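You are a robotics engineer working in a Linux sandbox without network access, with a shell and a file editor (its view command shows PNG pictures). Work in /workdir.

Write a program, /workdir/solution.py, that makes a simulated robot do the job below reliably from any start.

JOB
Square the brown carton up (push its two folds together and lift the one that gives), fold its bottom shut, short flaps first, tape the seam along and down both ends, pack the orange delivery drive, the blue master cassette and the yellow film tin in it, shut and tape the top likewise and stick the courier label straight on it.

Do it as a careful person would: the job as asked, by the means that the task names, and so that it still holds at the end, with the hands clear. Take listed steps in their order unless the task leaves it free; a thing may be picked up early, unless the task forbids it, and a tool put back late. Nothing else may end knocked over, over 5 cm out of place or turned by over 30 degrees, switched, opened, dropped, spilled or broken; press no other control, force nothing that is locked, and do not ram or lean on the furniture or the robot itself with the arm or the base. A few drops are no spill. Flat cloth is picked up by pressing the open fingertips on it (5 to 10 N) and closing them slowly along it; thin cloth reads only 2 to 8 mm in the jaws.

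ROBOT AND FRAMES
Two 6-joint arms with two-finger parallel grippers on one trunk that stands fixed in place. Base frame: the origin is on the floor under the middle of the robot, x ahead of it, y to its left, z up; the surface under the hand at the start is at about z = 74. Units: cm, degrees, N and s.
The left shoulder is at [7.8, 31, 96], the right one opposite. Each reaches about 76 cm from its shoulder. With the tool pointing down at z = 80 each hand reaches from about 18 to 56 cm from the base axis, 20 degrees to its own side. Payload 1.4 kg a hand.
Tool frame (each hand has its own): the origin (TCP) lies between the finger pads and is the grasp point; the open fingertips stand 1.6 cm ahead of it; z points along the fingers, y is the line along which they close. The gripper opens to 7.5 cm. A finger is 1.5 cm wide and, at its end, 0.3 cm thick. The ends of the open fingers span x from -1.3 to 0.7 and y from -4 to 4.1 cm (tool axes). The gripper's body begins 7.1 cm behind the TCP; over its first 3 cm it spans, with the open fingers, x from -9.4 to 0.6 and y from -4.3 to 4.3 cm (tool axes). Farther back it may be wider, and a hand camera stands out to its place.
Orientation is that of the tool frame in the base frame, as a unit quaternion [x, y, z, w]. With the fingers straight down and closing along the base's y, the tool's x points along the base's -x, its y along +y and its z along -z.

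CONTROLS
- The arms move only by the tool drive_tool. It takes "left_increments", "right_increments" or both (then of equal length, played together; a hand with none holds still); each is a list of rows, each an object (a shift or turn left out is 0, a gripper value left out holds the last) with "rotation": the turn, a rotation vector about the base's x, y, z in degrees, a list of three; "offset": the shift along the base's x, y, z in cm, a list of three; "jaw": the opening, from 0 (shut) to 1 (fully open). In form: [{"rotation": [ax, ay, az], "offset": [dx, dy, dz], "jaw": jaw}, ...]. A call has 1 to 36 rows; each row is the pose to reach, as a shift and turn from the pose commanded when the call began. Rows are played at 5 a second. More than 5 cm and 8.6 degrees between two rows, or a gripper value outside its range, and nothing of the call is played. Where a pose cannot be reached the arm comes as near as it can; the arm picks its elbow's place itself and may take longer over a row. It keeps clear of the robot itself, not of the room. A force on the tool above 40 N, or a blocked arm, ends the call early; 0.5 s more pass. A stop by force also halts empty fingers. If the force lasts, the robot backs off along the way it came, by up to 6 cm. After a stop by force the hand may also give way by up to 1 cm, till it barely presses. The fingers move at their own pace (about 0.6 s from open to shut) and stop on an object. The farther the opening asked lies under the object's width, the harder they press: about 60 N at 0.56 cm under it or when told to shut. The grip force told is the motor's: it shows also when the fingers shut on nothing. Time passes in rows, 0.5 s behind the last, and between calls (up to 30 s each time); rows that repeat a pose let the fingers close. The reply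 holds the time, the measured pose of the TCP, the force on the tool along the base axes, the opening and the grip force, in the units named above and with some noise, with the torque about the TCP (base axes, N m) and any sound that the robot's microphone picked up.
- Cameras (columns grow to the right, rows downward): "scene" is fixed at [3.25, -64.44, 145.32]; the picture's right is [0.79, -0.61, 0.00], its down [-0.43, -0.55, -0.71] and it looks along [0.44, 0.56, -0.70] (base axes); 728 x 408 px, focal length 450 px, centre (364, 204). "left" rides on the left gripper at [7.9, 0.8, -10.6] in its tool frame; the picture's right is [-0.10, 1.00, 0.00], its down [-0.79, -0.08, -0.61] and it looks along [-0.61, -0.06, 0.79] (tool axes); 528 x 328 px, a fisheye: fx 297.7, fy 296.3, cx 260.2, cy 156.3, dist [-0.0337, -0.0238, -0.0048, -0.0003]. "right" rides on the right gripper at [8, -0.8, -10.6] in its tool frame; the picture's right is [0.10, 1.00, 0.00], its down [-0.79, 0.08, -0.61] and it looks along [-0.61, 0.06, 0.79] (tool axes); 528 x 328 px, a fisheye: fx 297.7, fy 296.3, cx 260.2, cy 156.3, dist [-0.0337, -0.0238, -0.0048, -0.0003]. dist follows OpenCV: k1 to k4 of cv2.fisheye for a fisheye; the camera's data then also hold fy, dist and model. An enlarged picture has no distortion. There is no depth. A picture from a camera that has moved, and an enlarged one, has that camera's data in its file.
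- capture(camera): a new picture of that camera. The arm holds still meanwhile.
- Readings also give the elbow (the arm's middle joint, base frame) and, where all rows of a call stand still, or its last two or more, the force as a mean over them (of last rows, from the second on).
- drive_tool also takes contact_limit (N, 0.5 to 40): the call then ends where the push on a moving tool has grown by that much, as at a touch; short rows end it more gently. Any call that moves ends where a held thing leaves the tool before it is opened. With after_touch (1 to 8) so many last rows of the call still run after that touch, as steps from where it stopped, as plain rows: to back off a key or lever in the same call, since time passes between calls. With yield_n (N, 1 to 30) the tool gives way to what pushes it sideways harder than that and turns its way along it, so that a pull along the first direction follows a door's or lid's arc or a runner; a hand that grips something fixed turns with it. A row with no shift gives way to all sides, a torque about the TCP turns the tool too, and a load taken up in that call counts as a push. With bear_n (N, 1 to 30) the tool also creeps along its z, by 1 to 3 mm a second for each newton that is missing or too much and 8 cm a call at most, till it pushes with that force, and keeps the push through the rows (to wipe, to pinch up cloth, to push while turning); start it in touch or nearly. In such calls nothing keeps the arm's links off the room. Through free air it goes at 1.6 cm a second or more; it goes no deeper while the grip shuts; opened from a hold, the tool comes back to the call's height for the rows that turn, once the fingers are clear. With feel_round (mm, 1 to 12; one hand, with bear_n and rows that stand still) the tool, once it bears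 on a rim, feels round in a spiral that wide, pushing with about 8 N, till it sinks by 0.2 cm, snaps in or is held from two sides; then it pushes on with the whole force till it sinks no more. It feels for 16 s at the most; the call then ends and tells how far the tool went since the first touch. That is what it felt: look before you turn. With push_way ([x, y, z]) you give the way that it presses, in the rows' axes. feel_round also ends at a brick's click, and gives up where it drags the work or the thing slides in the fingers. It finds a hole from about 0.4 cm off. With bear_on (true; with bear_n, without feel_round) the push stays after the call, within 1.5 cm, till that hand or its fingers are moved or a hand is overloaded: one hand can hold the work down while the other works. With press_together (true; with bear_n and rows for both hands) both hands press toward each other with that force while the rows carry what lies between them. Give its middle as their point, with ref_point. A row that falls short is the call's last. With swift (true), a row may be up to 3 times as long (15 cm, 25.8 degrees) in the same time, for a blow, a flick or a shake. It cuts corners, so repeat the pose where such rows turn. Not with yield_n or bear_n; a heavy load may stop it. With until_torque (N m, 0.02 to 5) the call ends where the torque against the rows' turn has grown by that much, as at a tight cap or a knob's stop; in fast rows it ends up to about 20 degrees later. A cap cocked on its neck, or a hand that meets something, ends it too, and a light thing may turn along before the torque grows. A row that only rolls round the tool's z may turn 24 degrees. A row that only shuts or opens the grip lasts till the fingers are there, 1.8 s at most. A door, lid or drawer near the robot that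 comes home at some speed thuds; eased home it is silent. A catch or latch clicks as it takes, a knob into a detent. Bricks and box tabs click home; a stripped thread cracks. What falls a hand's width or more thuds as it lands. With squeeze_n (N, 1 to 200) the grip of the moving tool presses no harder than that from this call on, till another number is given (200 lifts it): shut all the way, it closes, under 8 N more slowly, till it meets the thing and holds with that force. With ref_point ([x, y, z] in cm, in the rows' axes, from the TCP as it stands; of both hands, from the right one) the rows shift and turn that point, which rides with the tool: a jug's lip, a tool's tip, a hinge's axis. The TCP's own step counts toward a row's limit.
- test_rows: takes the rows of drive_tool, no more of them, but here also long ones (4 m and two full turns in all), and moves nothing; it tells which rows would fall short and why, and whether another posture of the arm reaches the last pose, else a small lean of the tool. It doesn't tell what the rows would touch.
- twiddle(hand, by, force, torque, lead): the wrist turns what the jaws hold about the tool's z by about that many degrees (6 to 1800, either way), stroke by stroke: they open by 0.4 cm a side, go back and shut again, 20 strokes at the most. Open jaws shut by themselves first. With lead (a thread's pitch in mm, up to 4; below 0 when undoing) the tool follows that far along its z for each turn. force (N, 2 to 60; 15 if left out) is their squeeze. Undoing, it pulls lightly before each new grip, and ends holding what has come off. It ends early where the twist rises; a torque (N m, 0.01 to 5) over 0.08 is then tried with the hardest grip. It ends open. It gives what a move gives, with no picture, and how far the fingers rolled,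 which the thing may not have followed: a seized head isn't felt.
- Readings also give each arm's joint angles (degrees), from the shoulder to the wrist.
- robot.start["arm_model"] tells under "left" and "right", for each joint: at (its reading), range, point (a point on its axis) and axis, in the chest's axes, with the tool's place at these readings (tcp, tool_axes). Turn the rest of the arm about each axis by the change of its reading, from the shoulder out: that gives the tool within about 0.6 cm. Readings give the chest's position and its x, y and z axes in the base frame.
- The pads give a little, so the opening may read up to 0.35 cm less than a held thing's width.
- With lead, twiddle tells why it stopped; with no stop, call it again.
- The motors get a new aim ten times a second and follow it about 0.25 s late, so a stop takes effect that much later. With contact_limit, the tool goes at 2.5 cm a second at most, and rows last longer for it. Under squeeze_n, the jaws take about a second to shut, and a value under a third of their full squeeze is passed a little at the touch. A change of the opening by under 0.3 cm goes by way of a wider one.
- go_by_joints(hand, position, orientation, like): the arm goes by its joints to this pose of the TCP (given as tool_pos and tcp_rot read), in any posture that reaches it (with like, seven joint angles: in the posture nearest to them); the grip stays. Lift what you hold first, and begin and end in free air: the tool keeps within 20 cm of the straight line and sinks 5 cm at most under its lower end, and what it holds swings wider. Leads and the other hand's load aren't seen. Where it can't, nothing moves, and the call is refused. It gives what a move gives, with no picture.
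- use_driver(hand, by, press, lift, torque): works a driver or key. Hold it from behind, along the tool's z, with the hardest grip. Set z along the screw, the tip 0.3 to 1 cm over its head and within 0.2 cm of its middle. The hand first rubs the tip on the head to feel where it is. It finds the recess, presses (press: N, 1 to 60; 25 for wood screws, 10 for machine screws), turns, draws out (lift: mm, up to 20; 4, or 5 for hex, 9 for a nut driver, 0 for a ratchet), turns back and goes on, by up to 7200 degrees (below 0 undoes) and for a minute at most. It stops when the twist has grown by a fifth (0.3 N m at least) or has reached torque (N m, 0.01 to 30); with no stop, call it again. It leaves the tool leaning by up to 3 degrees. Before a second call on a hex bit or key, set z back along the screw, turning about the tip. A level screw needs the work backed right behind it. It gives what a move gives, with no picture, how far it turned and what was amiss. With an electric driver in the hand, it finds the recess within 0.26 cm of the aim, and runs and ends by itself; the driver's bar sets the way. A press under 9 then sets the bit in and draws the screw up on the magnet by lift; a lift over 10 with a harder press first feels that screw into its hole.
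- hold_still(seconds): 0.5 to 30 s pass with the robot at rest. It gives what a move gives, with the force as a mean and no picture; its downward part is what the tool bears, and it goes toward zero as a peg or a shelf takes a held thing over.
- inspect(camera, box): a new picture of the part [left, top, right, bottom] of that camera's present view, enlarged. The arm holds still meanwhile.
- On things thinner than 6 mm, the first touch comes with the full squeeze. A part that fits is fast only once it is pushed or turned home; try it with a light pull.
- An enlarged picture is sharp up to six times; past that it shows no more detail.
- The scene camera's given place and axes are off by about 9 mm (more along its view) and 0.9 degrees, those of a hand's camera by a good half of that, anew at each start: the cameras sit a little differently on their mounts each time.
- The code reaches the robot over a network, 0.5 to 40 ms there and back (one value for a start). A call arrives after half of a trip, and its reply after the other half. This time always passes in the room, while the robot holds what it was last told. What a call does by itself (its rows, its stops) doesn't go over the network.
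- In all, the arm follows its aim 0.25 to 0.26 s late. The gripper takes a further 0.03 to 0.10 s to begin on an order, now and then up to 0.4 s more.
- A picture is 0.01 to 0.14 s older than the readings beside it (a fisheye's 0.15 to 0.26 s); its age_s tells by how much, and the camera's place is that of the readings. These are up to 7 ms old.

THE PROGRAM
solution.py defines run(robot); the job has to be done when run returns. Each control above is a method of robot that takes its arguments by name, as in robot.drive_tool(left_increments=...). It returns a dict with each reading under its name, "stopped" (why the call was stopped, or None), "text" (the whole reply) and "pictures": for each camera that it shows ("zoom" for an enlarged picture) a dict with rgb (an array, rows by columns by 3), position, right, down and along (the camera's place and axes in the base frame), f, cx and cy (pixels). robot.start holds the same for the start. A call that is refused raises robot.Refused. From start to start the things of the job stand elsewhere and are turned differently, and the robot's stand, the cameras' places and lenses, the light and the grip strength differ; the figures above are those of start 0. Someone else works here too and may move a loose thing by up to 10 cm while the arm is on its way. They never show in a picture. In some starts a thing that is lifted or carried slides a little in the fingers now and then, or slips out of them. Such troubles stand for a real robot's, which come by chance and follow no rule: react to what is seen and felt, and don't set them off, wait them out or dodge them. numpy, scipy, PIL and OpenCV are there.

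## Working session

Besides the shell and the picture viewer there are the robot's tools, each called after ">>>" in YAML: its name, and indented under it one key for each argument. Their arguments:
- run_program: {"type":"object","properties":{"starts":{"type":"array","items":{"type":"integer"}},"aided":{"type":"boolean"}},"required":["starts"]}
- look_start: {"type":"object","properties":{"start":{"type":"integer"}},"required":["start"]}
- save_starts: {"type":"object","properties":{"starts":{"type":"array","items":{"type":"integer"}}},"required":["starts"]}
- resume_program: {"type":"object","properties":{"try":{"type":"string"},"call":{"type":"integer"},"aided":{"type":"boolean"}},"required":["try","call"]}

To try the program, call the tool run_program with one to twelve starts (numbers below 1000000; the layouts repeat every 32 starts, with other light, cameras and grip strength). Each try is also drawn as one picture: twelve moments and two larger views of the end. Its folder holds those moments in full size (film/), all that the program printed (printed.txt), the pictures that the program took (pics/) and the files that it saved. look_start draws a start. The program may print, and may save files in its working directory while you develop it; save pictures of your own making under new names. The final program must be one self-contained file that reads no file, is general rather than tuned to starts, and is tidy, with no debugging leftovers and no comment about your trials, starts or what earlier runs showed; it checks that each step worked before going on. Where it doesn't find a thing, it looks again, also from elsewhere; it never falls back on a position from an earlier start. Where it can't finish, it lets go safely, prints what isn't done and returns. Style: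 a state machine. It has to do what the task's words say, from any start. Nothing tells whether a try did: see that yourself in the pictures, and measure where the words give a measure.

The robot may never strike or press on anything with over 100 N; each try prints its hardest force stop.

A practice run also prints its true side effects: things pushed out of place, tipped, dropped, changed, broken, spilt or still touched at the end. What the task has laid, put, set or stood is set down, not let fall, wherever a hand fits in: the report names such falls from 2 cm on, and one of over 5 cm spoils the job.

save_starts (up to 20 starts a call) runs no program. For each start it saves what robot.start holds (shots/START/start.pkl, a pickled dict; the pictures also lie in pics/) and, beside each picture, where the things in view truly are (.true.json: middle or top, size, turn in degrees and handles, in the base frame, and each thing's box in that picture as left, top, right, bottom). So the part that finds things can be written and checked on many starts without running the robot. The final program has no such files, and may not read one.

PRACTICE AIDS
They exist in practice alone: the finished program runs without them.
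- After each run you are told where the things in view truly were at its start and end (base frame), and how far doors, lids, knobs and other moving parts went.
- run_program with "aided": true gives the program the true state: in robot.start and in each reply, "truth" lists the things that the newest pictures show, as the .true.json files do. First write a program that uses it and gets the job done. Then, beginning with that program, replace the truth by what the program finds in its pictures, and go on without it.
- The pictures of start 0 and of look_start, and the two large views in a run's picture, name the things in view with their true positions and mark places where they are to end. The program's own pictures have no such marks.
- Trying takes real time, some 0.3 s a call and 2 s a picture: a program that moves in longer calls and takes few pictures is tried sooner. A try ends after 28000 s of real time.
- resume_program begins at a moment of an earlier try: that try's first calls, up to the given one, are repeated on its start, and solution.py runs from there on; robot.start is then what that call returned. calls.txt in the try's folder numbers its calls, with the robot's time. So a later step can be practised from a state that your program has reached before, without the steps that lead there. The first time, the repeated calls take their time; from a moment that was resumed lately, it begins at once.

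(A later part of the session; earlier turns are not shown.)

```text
square_up: stopped in row 4 (right hand): the force on the tool passed its limit at 40 N (the readings are from after the stop); the commanded pose is now the measured one
take_label: the label stayed on its feeder

start 31: the program ran to its end; ended at 799 s after 577 calls; force stops 0; side effects: none; picture: runs/081_start31/film.png
truly, at the start (base frame, cm): orange delivery drive middle [39.9, 23.5, 75.0], turned 110.0 degrees; brown carton inside top [46.9, -5.4, 80.8], turned -122.0 degrees; blue master cassette middle [36.7, 11.4, 74.8], turned -22.0 degrees; yellow film tin middle [49.3, 25.4, 75.0], turned -93.0 degrees; courier label middle [58.0, 14.4, 81.5], turned -75.0 degrees; brown carton back bottom flap middle [36.7, -14.4, 75.0], turned to 0.0 degrees (shut 90.0, open 0.0); brown carton right bottom flap middle [35.2, -17.5, 74.4], turned to -0.0 degrees (shut 90.0, open 0.0); brown carton front bottom flap middle [43.5, -3.3, 74.2], turned to 0.0 degrees (shut 90.0, open 0.0); brown carton left bottom flap middle [45.7, -0.5, 74.8], turned to 0.0 degrees (shut 90.0, open 0.0); brown carton back wall middle [43.6, -18.6, 75.0], turned to 178.0 degrees (shut 90.0, open 0.0); brown carton right wall middle [41.7, -21.6, 74.4], turned to 2.0 degrees (shut 90.0, open 0.0); brown carton left wall middle [52.3, -4.6, 74.8], turned to 2.0 degrees (shut 90.0, open 0.0); brown carton back top flap middle [50.5, -22.9, 75.0], turned to 0.0 degrees (shut 90.0, open 0.0); brown carton right top flap middle [48.3, -25.7, 74.4], turned to -0.0 degrees (shut 90.0, open 0.0); brown carton front top flap middle [57.3, -11.9, 74.2], turned to 0.0 degrees (shut 90.0, open 0.0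); brown carton left top flap middle [58.9, -8.7, 74.8], turned to 0.0 degrees (shut 90.0, open 0.0)
truly, at the end (base frame, cm): brown carton middle [40.6, -10.2, 79.0], turned 154.0 degrees; courier label middle [43.8, -4.4, 84.0], turned -117.0 degrees; red tape gun middle [45.7, -39.7, 76.9], turned 3.0 degrees; brown carton front top flap middle [42.1, -7.3, 83.8], turned to 90.3 degrees (shut 90.0, open 0.0); brown carton left top flap middle [49.3, -7.3, 83.4], turned to 90.0 degrees (shut 90.0, open 0.0); yellow t-shirt middle [52.8, 61.3, 77.2], its own corners (two of the hem, then the upper outer ends) [[50.4, 58.6, 74.1], [51.4, 64.4, 74.1], [49.9, 70.4, 74.1], [57.4, 56.6, 74.1]], the middle of its top edge [54.0, 62.9, 79.8], 20% lying open; brown carton front bottom flap middle [42.1, -7.3, 74.2], turned to 90.0 degrees (shut 90.0, open 0.0); brown carton right top flap middle [37.2, -0.9, 83.3], turned to 91.6 degrees (shut 90.0, open 0.0); brown carton left wall middle [52.4, -8.6, 79.0], turned to 87.0 degrees (shut 90.0, open 0.0); brown carton back top flap middle [44.4, -0.9, 83.8], turned to 90.3 degrees (shut 90.0, open 0.0); brown carton right wall middle [34.1, 0.4, 79.0], turned to 87.0 degrees (shut 90.0, open 0.0); label feeder middle [61.2, 15.2, 77.7], turned -75.0 degrees; brown carton back wall middle [45.9, 2.0, 79.0], turned to 93.0 degrees (shut 90.0, open 0.0)
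truly, parts that move: brown carton back bottom flap turns from 90 (shut) to 0 (open) degrees: 0 at the start, -3.1 to 90.8 on the way, 90.1 at the end; brown carton right bottom flap turns from 90 (shut) to 0 (open) degrees: -0 at the start, -0 to 158.2 on the way, 89.9 at the end; brown carton front bottom flap turns from 90 (shut) to 0 (open) degrees: 0 at the start, -3.6 to 90.8 on the way, 90 at the end; brown carton left bottom flap turns from 90 (shut) to 0 (open) degrees: 0 at the start, 0 to 159.7 on the way, 89.9 at the end; brown carton back wall turns from 90 (shut) to 0 (open) degrees: 178 at the start, 68.6 to 178 on the way, 93 at the end; brown carton right wall turns from 90 (shut) to 0 (open) degrees: 2 at the start, 2 to 111.4 on the way, 87 at the end; brown carton left wall turns from 90 (shut) to 0 (open) degrees: 2 at the start, 2 to 111.4 on the way, 87 at the end; brown carton back top flap turns from 90 (shut) to 0 (open) degrees: 0 at the start, -1.2 to 90.5 on the way, 90.3 at the end

start 106: the program ran to its end; ended at 836 s after 607 calls; force stops 0; side effects: none; picture: runs/081_start106/film.png
truly, at the start (base frame, cm): brown carton middle [42.6, -16.1, 74.2], turned -70.0 degrees; orange delivery drive middle [39.6, 14.1, 75.0], turned -82.0 degrees; brown carton inside top [38.6, -17.5, 80.8], turned -70.0 degrees; blue master cassette middle [52.8, 25.6, 74.8], turned -83.0 degrees; yellow film tin middle [35.1, 1.7, 75.0], turned 42.0 degrees; courier label middle [56.1, 7.6, 81.5], turned -92.0 degrees; brown carton left bottom flap middle [34.1, -15.4, 74.8], turned to 0.0 degrees (shut 90.0, open 0.0); brown carton front bottom flap middle [34.9, -18.8, 74.2], turned to 0.0 degrees (shut 90.0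, open 0.0); brown carton left wall middle [41.4, -12.8, 74.8], turned to 2.0 degrees (shut 90.0, open 0.0); brown carton back bottom flap middle [39.3, -31.0, 75.0], turned to 0.0 degrees (shut 90.0, open 0.0); brown carton back wall middle [46.9, -28.3, 75.0], turned to 178.0 degrees (shut 90.0, open 0.0); brown carton left top flap middle [48.7, -10.2, 74.8], turned to 0.0 degrees (shut 90.0, open 0.0); brown carton front top flap middle [50.2, -13.3, 74.2], turned to 0.0 degrees (shut 90.0, open 0.0); brown carton right bottom flap middle [40.8, -34.2, 74.4], turned to -0.0 degrees (shut 90.0, open 0.0); brown carton back top flap middle [54.6, -25.6, 75.0], turned to 0.0 degrees (shut 90.0, open 0.0); yellow t-shirt middle [52.8, 56.3, 77.2], its own corners (two of the hem, then the upper outer ends) [[50.4, 53.6, 74.1], [51.4, 59.4, 74.1], [49.9, 65.4, 74.1], [57.4, 51.6, 74.1]], the middle of its top edge [54.0, 58.0, 79.8], 20% lying open
truly, at the end (base frame, cm): brown carton middle [45.9, 1.8, 79.0], turned -25.0 degrees; courier label middle [44.2, -4.4, 84.0], turned -113.0 degrees; red tape gun middle [46.3, -45.7, 76.9], turned 1.0 degrees; brown carton back wall middle [40.8, -10.6, 79.0], turned to 93.0 degrees (shut 90.0, open 0.0); brown carton back top flap middle [42.2, -7.6, 83.8], turned to 90.2 degrees (shut 90.0, open 0.0); yellow t-shirt middle [52.7, 56.2, 76.8], its own corners (two of the hem, then the upper outer ends) [[50.4, 53.6, 74.1], [51.4, 59.5, 74.1], [50.1, 65.5, 74.1], [57.4, 51.6, 74.1]], the middle of its top edge [53.8, 57.4, 79.2], 19% lying open; brown carton left top flap middle [37.2, -1.3, 83.4], turned to 90.0 degrees (shut 90.0, open 0.0); brown carton right wall middle [52.6, -8.7, 79.0], turned to 87.0 degrees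 (shut 90.0, open 0.0); brown carton front top flap middle [44.5, -1.2, 83.8], turned to 90.3 degrees (shut 90.0, open 0.0); brown carton left wall middle [34.1, 0.0, 79.0], turned to 87.0 degrees (shut 90.0, open 0.0); label feeder middle [59.5, 7.4, 77.7], turned -92.0 degrees; carton leaflet middle [74.9, -25.4, 87.3], turned -94.0 degrees
truly, parts that move: brown carton left bottom flap turns from 90 (shut) to 0 (open) degrees: 0 at the start, 0 to 157.9 on the way, 89.8 at the end; brown carton front bottom flap turns from 90 (shut) to 0 (open) degrees: 0 at the start, -1.9 to 90.4 on the way, 90.1 at the end; brown carton left wall turns from 90 (shut) to 0 (open) degrees: 2 at the start, 2 to 113 on the way, 87 at the end; brown carton back bottom flap turns from 90 (shut) to 0 (open) degrees: 0 at the start, -2.7 to 90.5 on the way, 90 at the end; brown carton back wall turns from 90 (shut) to 0 (open) degrees: 178 at the start, 67 to 178 on the way, 93 at the end; brown carton left top flap turns from 90 (shut) to 0 (open) degrees: 0 at the start, 0 to 159.5 on the way, 90 at the end; brown carton front top flap turns from 90 (shut) to 0 (open) degrees: 0 at the start, -1.7 to 90.4 on the way, 90.3 at the end; brown carton right bottom flap turns from 90 (shut) to 0 (open) degrees: -0 at the start, -0 to 158.9 on the way, 89.8 at the end

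start 70: the program ran to its end; ended at 766 s after 545 calls; force stops 0; side effects: none; picture: runs/081_start70/film.png
truly, at the start (base frame, cm): brown carton middle [47.1, -2.8, 74.2], turned -85.0 degrees; orange delivery drive middle [34.3, 20.8, 75.0], turned 9.0 degrees; brown carton inside top [42.9, -3.2, 80.8], turned -85.0 degrees; blue master cassette middle [48.5, 30.5, 74.8], turned 48.0 degrees; yellow film tin middle [45.0, 14.4, 75.0], turned 175.0 degrees; courier label middle [62.4, 26.8, 81.5], turned -116.0 degrees; brown carton front bottom flap middle [39.0, -3.5, 74.2], turned to 0.0 degrees (shut 90.0, open 0.0); brown carton left bottom flap middle [39.1, 0.0, 74.8], turned to 0.0 degrees (shut 90.0, open 0.0); brown carton back bottom flap middle [40.2, -16.5, 75.0], turned to 0.0 degrees (shut 90.0, open 0.0); brown carton left wall middle [46.8, 0.7, 74.8], turned to 2.0 degrees (shut 90.0, open 0.0); brown carton back wall middle [48.3, -15.7, 75.0], turned to 178.0 degrees (shut 90.0, open 0.0); brown carton left top flap middle [54.5, 1.4, 74.8], turned to 0.0 degrees (shut 90.0, open 0.0); brown carton front top flap middle [55.2, -2.1, 74.2], turned to 0.0 degrees (shut 90.0, open 0.0); brown carton back top flap middle [56.4, -15.0, 75.0], turned to 0.0 degrees (shut 90.0, open 0.0); label feeder middle [65.4, 25.4, 77.7], turned -116.0 degrees; red tape gun middle [50.1, -31.9, 76.9], turned 6.0 degrees
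truly, at the end (base frame, cm): brown carton middle [42.0, -9.8, 79.0], turned 159.0 degrees; courier label middle [45.0, -3.7, 84.0], turned -110.0 degrees; red tape gun middle [50.7, -32.3, 76.9], turned 7.0 degrees; brown carton front top flap middle [43.2, -6.7, 83.8], turned to 90.3 degrees (shut 90.0, open 0.0); brown carton left top flap middle [50.7, -6.1, 83.4], turned to 89.9 degrees (shut 90.0, open 0.0); brown carton right top flap middle [38.0, -1.0, 83.4], turned to 89.9 degrees (shut 90.0, open 0.0); label feeder middle [65.4, 25.4, 77.7], turned -116.0 degrees; brown carton left wall middle [53.8, -7.2, 79.0], turned to 89.1 degrees (shut 90.0, open 0.0); brown carton back top flap middle [45.5, -0.4, 83.8], turned to 90.2 degrees (shut 90.0, open 0.0); brown carton right wall middle [34.9, 0.2, 79.0], turned to 89.1 degrees (shut 90.0, open 0.0); brown carton back wall middle [46.7, 2.7, 79.0], turned to 90.9 degrees (shut 90.0, open 0.0); yellow t-shirt middle [52.8, 66.3, 77.2], its own corners (two of the hem, then the upper outer ends) [[50.4, 63.6, 74.1], [51.4, 69.4, 74.1], [49.9, 75.4, 74.1], [57.4, 61.6, 74.1]], the middle of its top edge [54.0, 68.0, 79.8], 20% lying open
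truly, parts that move: brown carton front bottom flap turns from 90 (shut) to 0 (open) degrees: 0 at the start, -2.4 to 90.4 on the way, 90 at the end; brown carton left bottom flap turns from 90 (shut) to 0 (open) degrees: 0 at the start, 0 to 159.7 on the way, 89.7 at the end; brown carton back bottom flap turns from 90 (shut) to 0 (open) degrees: 0 at the start, -1.5 to 90.4 on the way, 90 at the end; brown carton left wall turns from 90 (shut) to 0 (open) degrees: 2 at the start, 2 to 111.8 on the way, 89.1 at the end; brown carton back wall turns from 90 (shut) to 0 (open) degrees: 178 at the start, 68.2 to 178 on the way, 90.9 at the end; brown carton left top flap turns from 90 (shut) to 0 (open) degrees: 0 at the start, 0 to 156 on the way, 89.9 at the end; brown carton front top flap turns from 90 (shut) to 0 (open) degrees: 0 at the start, -1.4 to 90.4 on the way, 90.3 at the end; brown carton back top flap turns from 90 (shut) to 0 (open) degrees: 0 at the start, -1.4 to 90.4 on the way, 90.2 at the end
```

```bash
cd /workdir; cp solution.py old/final_081.py; cat tools/mont.py; ls runs/081_start26/pics/*.png | xargs -n1 basename | sed 's/.png//; s/_\(.\).*/\1/' | tr '\n' ' ' | cut -c330-; echo; ls runs/081_start29/pics/*.png | xargs -n1 basename | sed 's/.png//; s/_\(.\).*/\1/' | tr '\n' ' '; echo; head -3 runs/081_start26/calls.txt | cut -c1-300; grep -n "stopped" runs/081_start*/calls.txt | cut -c1-200
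```

```text
import sys,cv2,numpy as np
def mont(files,out,cols=2,scale=1.0,crop=None,label=True):
    ims=[]
    for f in files:
        im=cv2.imread(f) if isinstance(f,str) else f
        if crop: im=im[crop[1]:crop[3],crop[0]:crop[2]]
        im=cv2.resize(im,None,fx=scale,fy=scale,interpolation=cv2.INTER_CUBIC if scale>1 else cv2.INTER_AREA)
        if label and isinstance(f,str): cv2.putText(im,f[-28:],(3,12),0,0.4,(0,255,255),1)
        ims.append(im)
    h=max(i.shape[0] for i in ims);w=max(i.shape[1] for i in ims)
    rows=(len(ims)+cols-1)//cols
    M=np.zeros((rows*h,cols*w,3),np.uint8)
    for k,i in enumerate(ims):
        M[k//cols*h:k//cols*h+i.shape[0],k%cols*w:k%cols*w+i.shape[1]]=i
    cv2.imwrite(out,M)
if __name__=='__main__':
    import argparse
    a=argparse.ArgumentParser();a.add_argument('out');a.add_argument('files',nargs='+');a.add_argument('-c',type=int,default=2);a.add_argument('-s',type=float,default=1);a.add_argument('--crop',type=int,nargs=4)
    a=a.parse_args();mont(a.files,a.out,a.c,a.s,a.crop)
 349s 363l 364r 367s 371l 374l 388l 392l 393r 395s 399l 402l 416l 420l 421r 423s 427l 430l 453l 454r 456s 460l 464l 465r 467s 471l 474l 476s 479l 481s 485l 486r 488s 492l 493r 496l 498s 501l 513l 514r 516s 520l 524l 525r 527s 531l 534l 536s 539l 541s 545l 546r 548s 552l 553r 556l 558s 561l 571l 572r 574s 578l 582l 583r 585s 589l 592l 594s 597l 599s 603l 604r 606s 610l 611r 614l 616s 619l 630l 631r 633s 

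000l 000r 000s 004l 005r 008s 012l 013r 018l 019r 024l 025r 030l 031r 038l 039r 043l 044r 048r 052l 055l 059l 062l 066r 078r 082l 086l 090l 094l 104l 108l 118l 123r 135l 138l 148l 153l 154r 156s 164l 165r 167s 186l 187r 189s 201l 202r 204s 208l 209r 211s 230l 231r 233s 238l 239r 241s 245l 246r 248s 252l 253r 255s 259l 260r 264l 265r 267s 272l 273r 275s 285l 286r 288s 293l 294r 296s 308l 309r 311s 318l 319r 321s 338l 339r 341s 345l 346r 348s 355l 356r 358s 377l 378r 380s 385l 386r 388s 399l 400r 402s 409l 410r 412s 430l 431r 433s 437l 438r 440s 
1 2.4 s drive_tool
2 3.7 s drive_tool
3 4.6 s drive_tool
```

```bash
cd /workdir && p=runs/081_start26/pics; python3 tools/mont.py tmp/m.png $p/471_left.png $p/474_left.png $p/476_scene.png $p/479_left.png $p/496_left.png $p/501_left.png -c 2 --crop 0 0 528 328; python3 tools/mont.py tmp/m2.png runs/081_start29/pics/{186_left,189_scene,204_scene,211_scene,233_scene,241_scene}.png -c 2 -s 0.8; sed -n '/^class View/,$p' src/d_camera.py
```

```text
class View:
    """A picture with its camera. `doubt` is how far the camera may be off, in cm and degrees."""

    def __init__(self, rgb, pose, focal, centre, doubt, dist=None, seen=None, grey=None):
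        self.rgb, self.pose, self.focal, self.centre, self.doubt, self.dist = rgb, pose, focal, centre, doubt, dist
        self.seen = np.ones(rgb.shape[:2], np.uint8) if seen is None else seen
        self.smooth = cv2.GaussianBlur(rgb.astype(np.float32), (0, 0), 0.9)
        self.camera = self.angles = None  # which camera took it, and the joints of its arm as read
        logs = np.log(self.smooth + 4)
        if grey is None:
            pale = logs[(np.abs(np.diff(logs)).max(-1) < 0.25) & (self.smooth.min(-1) > 70)]
            grey = np.median(pale[np.argsort(pale[:, 0] - pale[:, 2])[:len(pale) * 2 // 3]], 0) if len(pale) > 99 else np.full(3, 5.0)
        self.grey = grey  # the table's colour
        red, green = np.moveaxis(-np.diff(logs - grey), -1, 0).astype(np.float32)
        self.hue, self.strength = np.degrees(np.arctan2(green, red)), np.hypot(red, green)
        self.light = np.exp((logs - grey).max(-1)).astype(np.float32)

    @classmethod
    def of(cls, picture, doubt):
        axes = np.array([picture["right"], picture["down"], picture["along"]], float).T
        return cls(np.ascontiguousarray(picture["rgb"]),
                   Pose(picture["position"], Rotation.from_matrix(axes).as_matrix()),
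                   vec(picture["f"], picture.get("fy", picture["f"])), vec(picture["cx"], picture["cy"]) - 0.5, doubt,
                   np.array(picture["dist"], float) if picture.get("model") == "fisheye" else None)

    def _bent(self, angle):
        return angle * np.polyval([*self.dist[::-1], 1.0], angle ** 2)

    def project(self, points, pose=None):
        """Pixels of base-frame points."""
        local = (pose or self.pose).inv() @ points
        if self.dist is None:
            return local[..., :2] / np.maximum(local[..., 2:], 1.0) * self.focal + self.centre
        radius = np.maximum(np.linalg.norm(local[..., :2], axis=-1, keepdims=True), 1e-9)
        angle = np.minimum(np.arctan2(radius, local[..., 2:]), 1.35)
        return local[..., :2] / radius * self._bent(angle) * self.focal + self.centre

    def rays(self, pixels):
        flat = (np.asarray(pixels, float) - self.centre) / self.focal
        if self.dist is not None:
            radius = np.maximum(np.linalg.norm(flat, axis=-1, keepdims=True), 1e-9)
            angles = np.linspace(0, 1.35, 300)
            flat = flat / radius * np.tan(np.interp(radius, self._bent(angles), angles))
        return np.concatenate([flat, np.ones_like(flat[..., :1])], -1) @ self.pose.R.T

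    def hide(self, centres, radii):
        """Mark what lies behind these balls as not seen."""
        rows, columns = self.seen.shape
        rays = self.rays(np.stack(np.meshgrid(np.arange(1.5, columns, 4), np.arange(1.5, rows, 4)), -1))
        centres = centres - self.pose.p
        along = rays @ centres.T / np.linalg.norm(rays, axis=-1, keepdims=True)
        free = (along < np.sqrt(np.maximum((centres ** 2).sum(1) - radii ** 2, 0))).all(-1)
        self.seen &= cv2.resize(free.astype(np.uint8), (columns, rows), interpolation=cv2.INTER_NEAREST)

    def sample(self, points, image=None):
        """An image's values at a grid of base-frame points; 0 outside it."""
        pixels = self.project(points).astype(np.float32)
        return cv2.remap(self.rgb if image is None else image, pixels, None, cv2.INTER_LINEAR)

    def facing(self, point, radius, half=200):
        """The picture as a straight lens aimed at `point` would show it, `radius` cm to all sides."""
        along = unit(point - self.pose.p)
        right = unit(np.cross(self.pose.R[:, 1], along))
        axes = np.array([right, np.cross(along, right), along]).T
        steps = np.arange(-half, half + 1) * radius / half
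        grid = point + np.stack(np.meshgrid(steps, steps), -1) @ axes[:, :2].T
        focal = np.linalg.norm(point - self.pose.p) * half / radius
        seen = cv2.erode(self.sample(grid, self.seen), np.ones((5, 5), np.uint8))
        return View(self.sample(grid), Pose(self.pose.p, axes), vec(focal, focal), vec(half, half), self.doubt,
                    seen=seen, grey=self.grey)

    def colour(self, name):
        """For each pixel, from -1 (not that colour) to 1 (that colour); 0 where it is hidden."""
        if name == "dark":
            share = np.minimum(ramp(self.light, 0.85, 0.65), ramp(self.strength, 0.5, 0.3))
        elif name == "pale":
            share = np.minimum(ramp(self.light, 0.7, 0.9), ramp(self.strength, 0.4, 0.25))
        else:
            low, high, least = COLOURS[name]
            red, green = ramp(self.smooth[..., 0], 230, 252), ramp(self.smooth[..., 1], 225, 250)
            high, least = high + 20 * red + 15 * green, least + (0.2 - least) * green  # clipped, a colour is yellower and paler
            share = np.min([ramp(self.hue, low - 4, low + 4), ramp(self.hue, high + 4, high - 4),
                            ramp(self.strength, 0.7 * least, 1.3 * least)], 0)
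            if name == "yellow":  # in glare it cannot be told from white
                share = np.maximum(share, 0.5 * ramp(self.smooth[..., :2].min(-1), 246, 251))
        return (2 * share - 1) * self.seen

    def area(self, colour, frame, length, width):
        """How many square cm of a rectangle round a frame's origin show a colour."""
        return length * width * (self.sample(frame @ sheet(length, width), self.colour(colour)) > 0).mean()


class Sighting:
    """One view's part in a fit: the camera's correction, and where the thing's outlines show in the picture."""

    SPACING, WINDOW = 5.0, 4

    def __init__(self, view, patches):
        self.view, self.patches = view, [(view.colour(name), chosen) for name, chosen in patches.items()]
        self.shift, self.spread = np.zeros(6), np.repeat(view.doubt, 3)
        self.ends = self.shares = self.normals = self.targets = self.weights = None

    def camera(self, shift):
        return Pose(self.view.pose.p + shift[:3], from_rotvec(shift[3:]) @ self.view.pose.R)

    def silhouette(self, parts, chosen, shift):
        """The mask that the chosen parts cover, all corners' pixels, and the outlines as pairs of corner numbers."""
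        mask, edges = np.zeros(self.view.seen.shape, np.uint8), []
        corners = self.view.project(np.vstack(parts), self.camera(shift)).astype(np.float32)
        firsts = np.cumsum([0] + [len(part) for part in parts])
        for k in chosen:
            hull = firsts[k] + cv2.convexHull(corners[firsts[k]:firsts[k + 1]], returnPoints=False).ravel()
            cv2.fillConvexPoly(mask, np.round(corners[hull] * 16).astype(np.int32), 1, shift=4)
            edges += zip(hull, [*hull[1:], hull[0]])
        return mask, corners, np.array(edges)

    def cover(self, parts, shift):
        """How much of their own colour the patches cover, less what they cover of other colours."""
        total, free = 0.0, True
        for colour, chosen in reversed(self.patches):
            mask = self.silhouette(parts, chosen, shift)[0] > 0
            total, free = total + colour[mask & free].sum(), free & ~mask
        return total

    def trace(self, parts, reach):
        found = [self.trace_patch(parts, reach, *patch) for patch in self.patches]
        self.ends, self.shares, self.normals, self.targets, self.weights = map(np.concatenate, zip(*found))

    def trace_patch(self, parts, reach, colour, chosen):
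        """Look across the expected outline, `reach` pixels each way, for where the colour ends."""
        mask, corners, edges = self.silhouette(parts, chosen, self.shift)
        along = corners[edges[:, 1]] - corners[edges[:, 0]]
        lengths = np.linalg.norm(along, axis=1) + 1e-6
        places = np.interp(np.arange(0, lengths.sum() * 0.999, self.SPACING), np.r_[0, lengths.cumsum()], np.arange(len(edges) + 1))
        edge, share = places.astype(int), places[:, None] % 1
        pixels = corners[edges[edge, 0]] + share * along[edge]
        normals = along[edge, ::-1] * (1, -1) / lengths[edge, None]
        steps = np.arange(-reach - self.WINDOW - 1, reach + self.WINDOW + 2)
        grid = (pixels[:, None] + steps[:, None] * normals[:, None]).astype(np.float32)
        covered, seen, colour, rgb = (cv2.remap(image, grid, None, cv2.INTER_LINEAR)
                                      for image in (mask, self.view.seen, colour, self.view.smooth))
        kernel = -np.sign(np.arange(-self.WINDOW, self.WINDOW + 1.0))[None] / (2 * self.WINDOW)
        seen = cv2.erode(seen, np.ones(kernel.shape, np.uint8))
        fall = np.maximum(cv2.filter2D(colour, -1, kernel), 0) * seen * (np.abs(steps) <= reach)
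        slope = np.linalg.norm(np.gradient(rgb, axis=1), axis=-1)
        score = fall * slope * np.exp(-0.5 * (steps / reach) ** 2)
        peak = slope ** 3 * (np.abs(steps - steps[score.argmax(1), None]) <= 2) + 1e-9
        targets = (pixels * normals).sum(1) + peak @ steps / peak.sum(1)
        weights = ramp(fall[np.arange(len(fall)), score.argmax(1)], 0.15, 0.5)
        outer = (covered[:, (steps >= 2) & (steps <= 5)].max(1) == 0) & (seen[:, len(steps) // 2] > 0)
        return [found[outer] for found in (edges[edge], share, normals, targets, weights)]

    def misses(self, corners, shift):
        points = corners[self.ends[:, 0]] * (1 - self.shares) + corners[self.ends[:, 1]] * self.shares
        return (self.view.project(points, self.camera(shift)) * self.normals).sum(1) - self.targets


def climb(score, values, steps, scales=(4, 2, 1)):
    """Values near the given ones with the highest score, found by ever smaller steps."""
    best = score(values)
    for scale in scales:
        for _ in range(6):
            before = best
            for step in np.vstack([steps, -steps]) * scale:
                if (tried := score(values + step)) > best:
                    values, best = values + step, tried
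            if best == before:
                break
    return values


def refine(sightings, shape, guess, ties, reaches=(14, 10, 7, 5, 4, 3), levers=None):
    """Fit a shape's values and the cameras' corrections to the outlines; returns them with the share that agrees.

    `ties` weigh how far the values stray from the guess; `levers` tell what correction they call for in each camera.
    """
    values, size = np.array(guess, float), len(guess)
    for reach in reaches:
        for sighting in sightings:
            sighting.trace(shape(values), reach)
        for _ in range(2):
            corners = [np.vstack(shape(values + step)) for step in 0.01 * np.eye(size + 1, size)]
            rows, rests = [ties @ np.eye(size, size + 6 * len(sightings))], [ties @ (values - guess)]
            for k, sighting in enumerate(sightings):
                misses = sighting.misses(corners[-1], sighting.shift)
                lever = levers[k] if levers else np.zeros((6, size))
                J = np.zeros((rows[0].shape[1], len(misses) + 6))
                J[:size] = np.hstack([[(sighting.misses(moved, sighting.shift) - misses) / 0.01 for moved in corners[:-1]], -lever.T])
                J[size + 6 * k:][:6] = np.hstack([[(sighting.misses(corners[-1], sighting.shift + step) - misses) / 0.01
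                                                   for step in 0.01 * np.eye(6)], np.eye(6)])
                trust = np.r_[np.sqrt(sighting.weights) / (1 + (3 * misses / reach) ** 2) / (1.5 + 0.3 * reach), 1 / sighting.spread]
                rows.append((J * trust).T)
                rests.append(np.r_[misses, sighting.shift - lever @ values] * trust)
            J = np.vstack(rows)
            step = np.linalg.solve(J.T @ J, -J.T @ np.concatenate(rests))
            values += step[:size]
            for sighting, change in zip(sightings, step[size:].reshape(-1, 6)):
                sighting.shift = sighting.shift + change
    corners = np.vstack(shape(values))
    agrees = np.concatenate([(np.abs(s.misses(corners, s.shift)) < 2.0) * s.weights for s in sightings])
    return values, agrees.sum() / max(len(agrees), 30)
```

View /workdir/tmp/m.png

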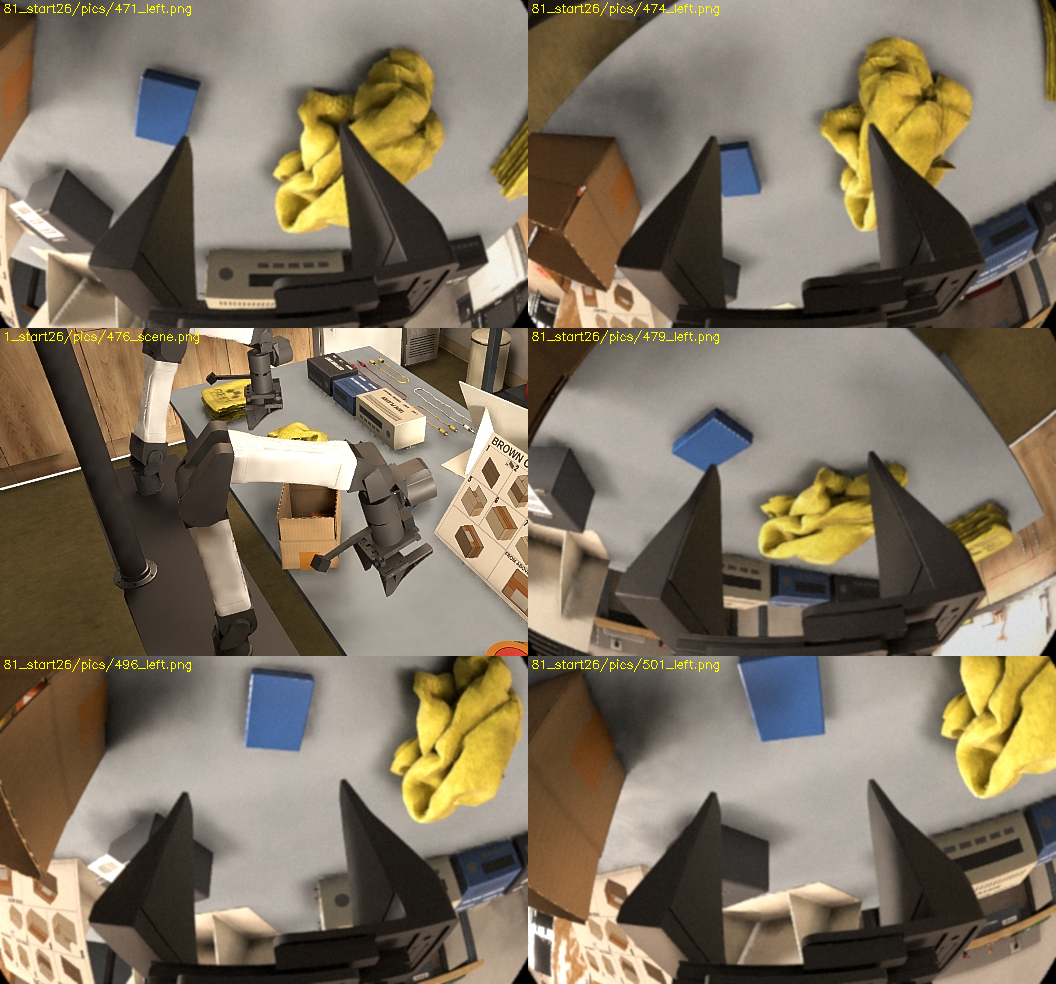

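```bash
cd /workdir && ls && ls src && wc src/*
```

```text
exp
log.txt
old
pics
runs
shots
solution.py
src
start0
tmp
tools
a_core.py
b_things.py
c_pilot.py
d_camera.py
e_eyes.py
f_job.py
z_dev.py
   318   1715  14360 src/a_core.py
   147    869   6545 src/b_things.py
   166   1105   9406 src/c_pilot.py
   213   1452  12636 src/d_camera.py
   248   1821  15612 src/e_eyes.py
   910   5581  48345 src/f_job.py
   214   1645  12733 src/z_dev.py
  2216  14188 119637 total
```

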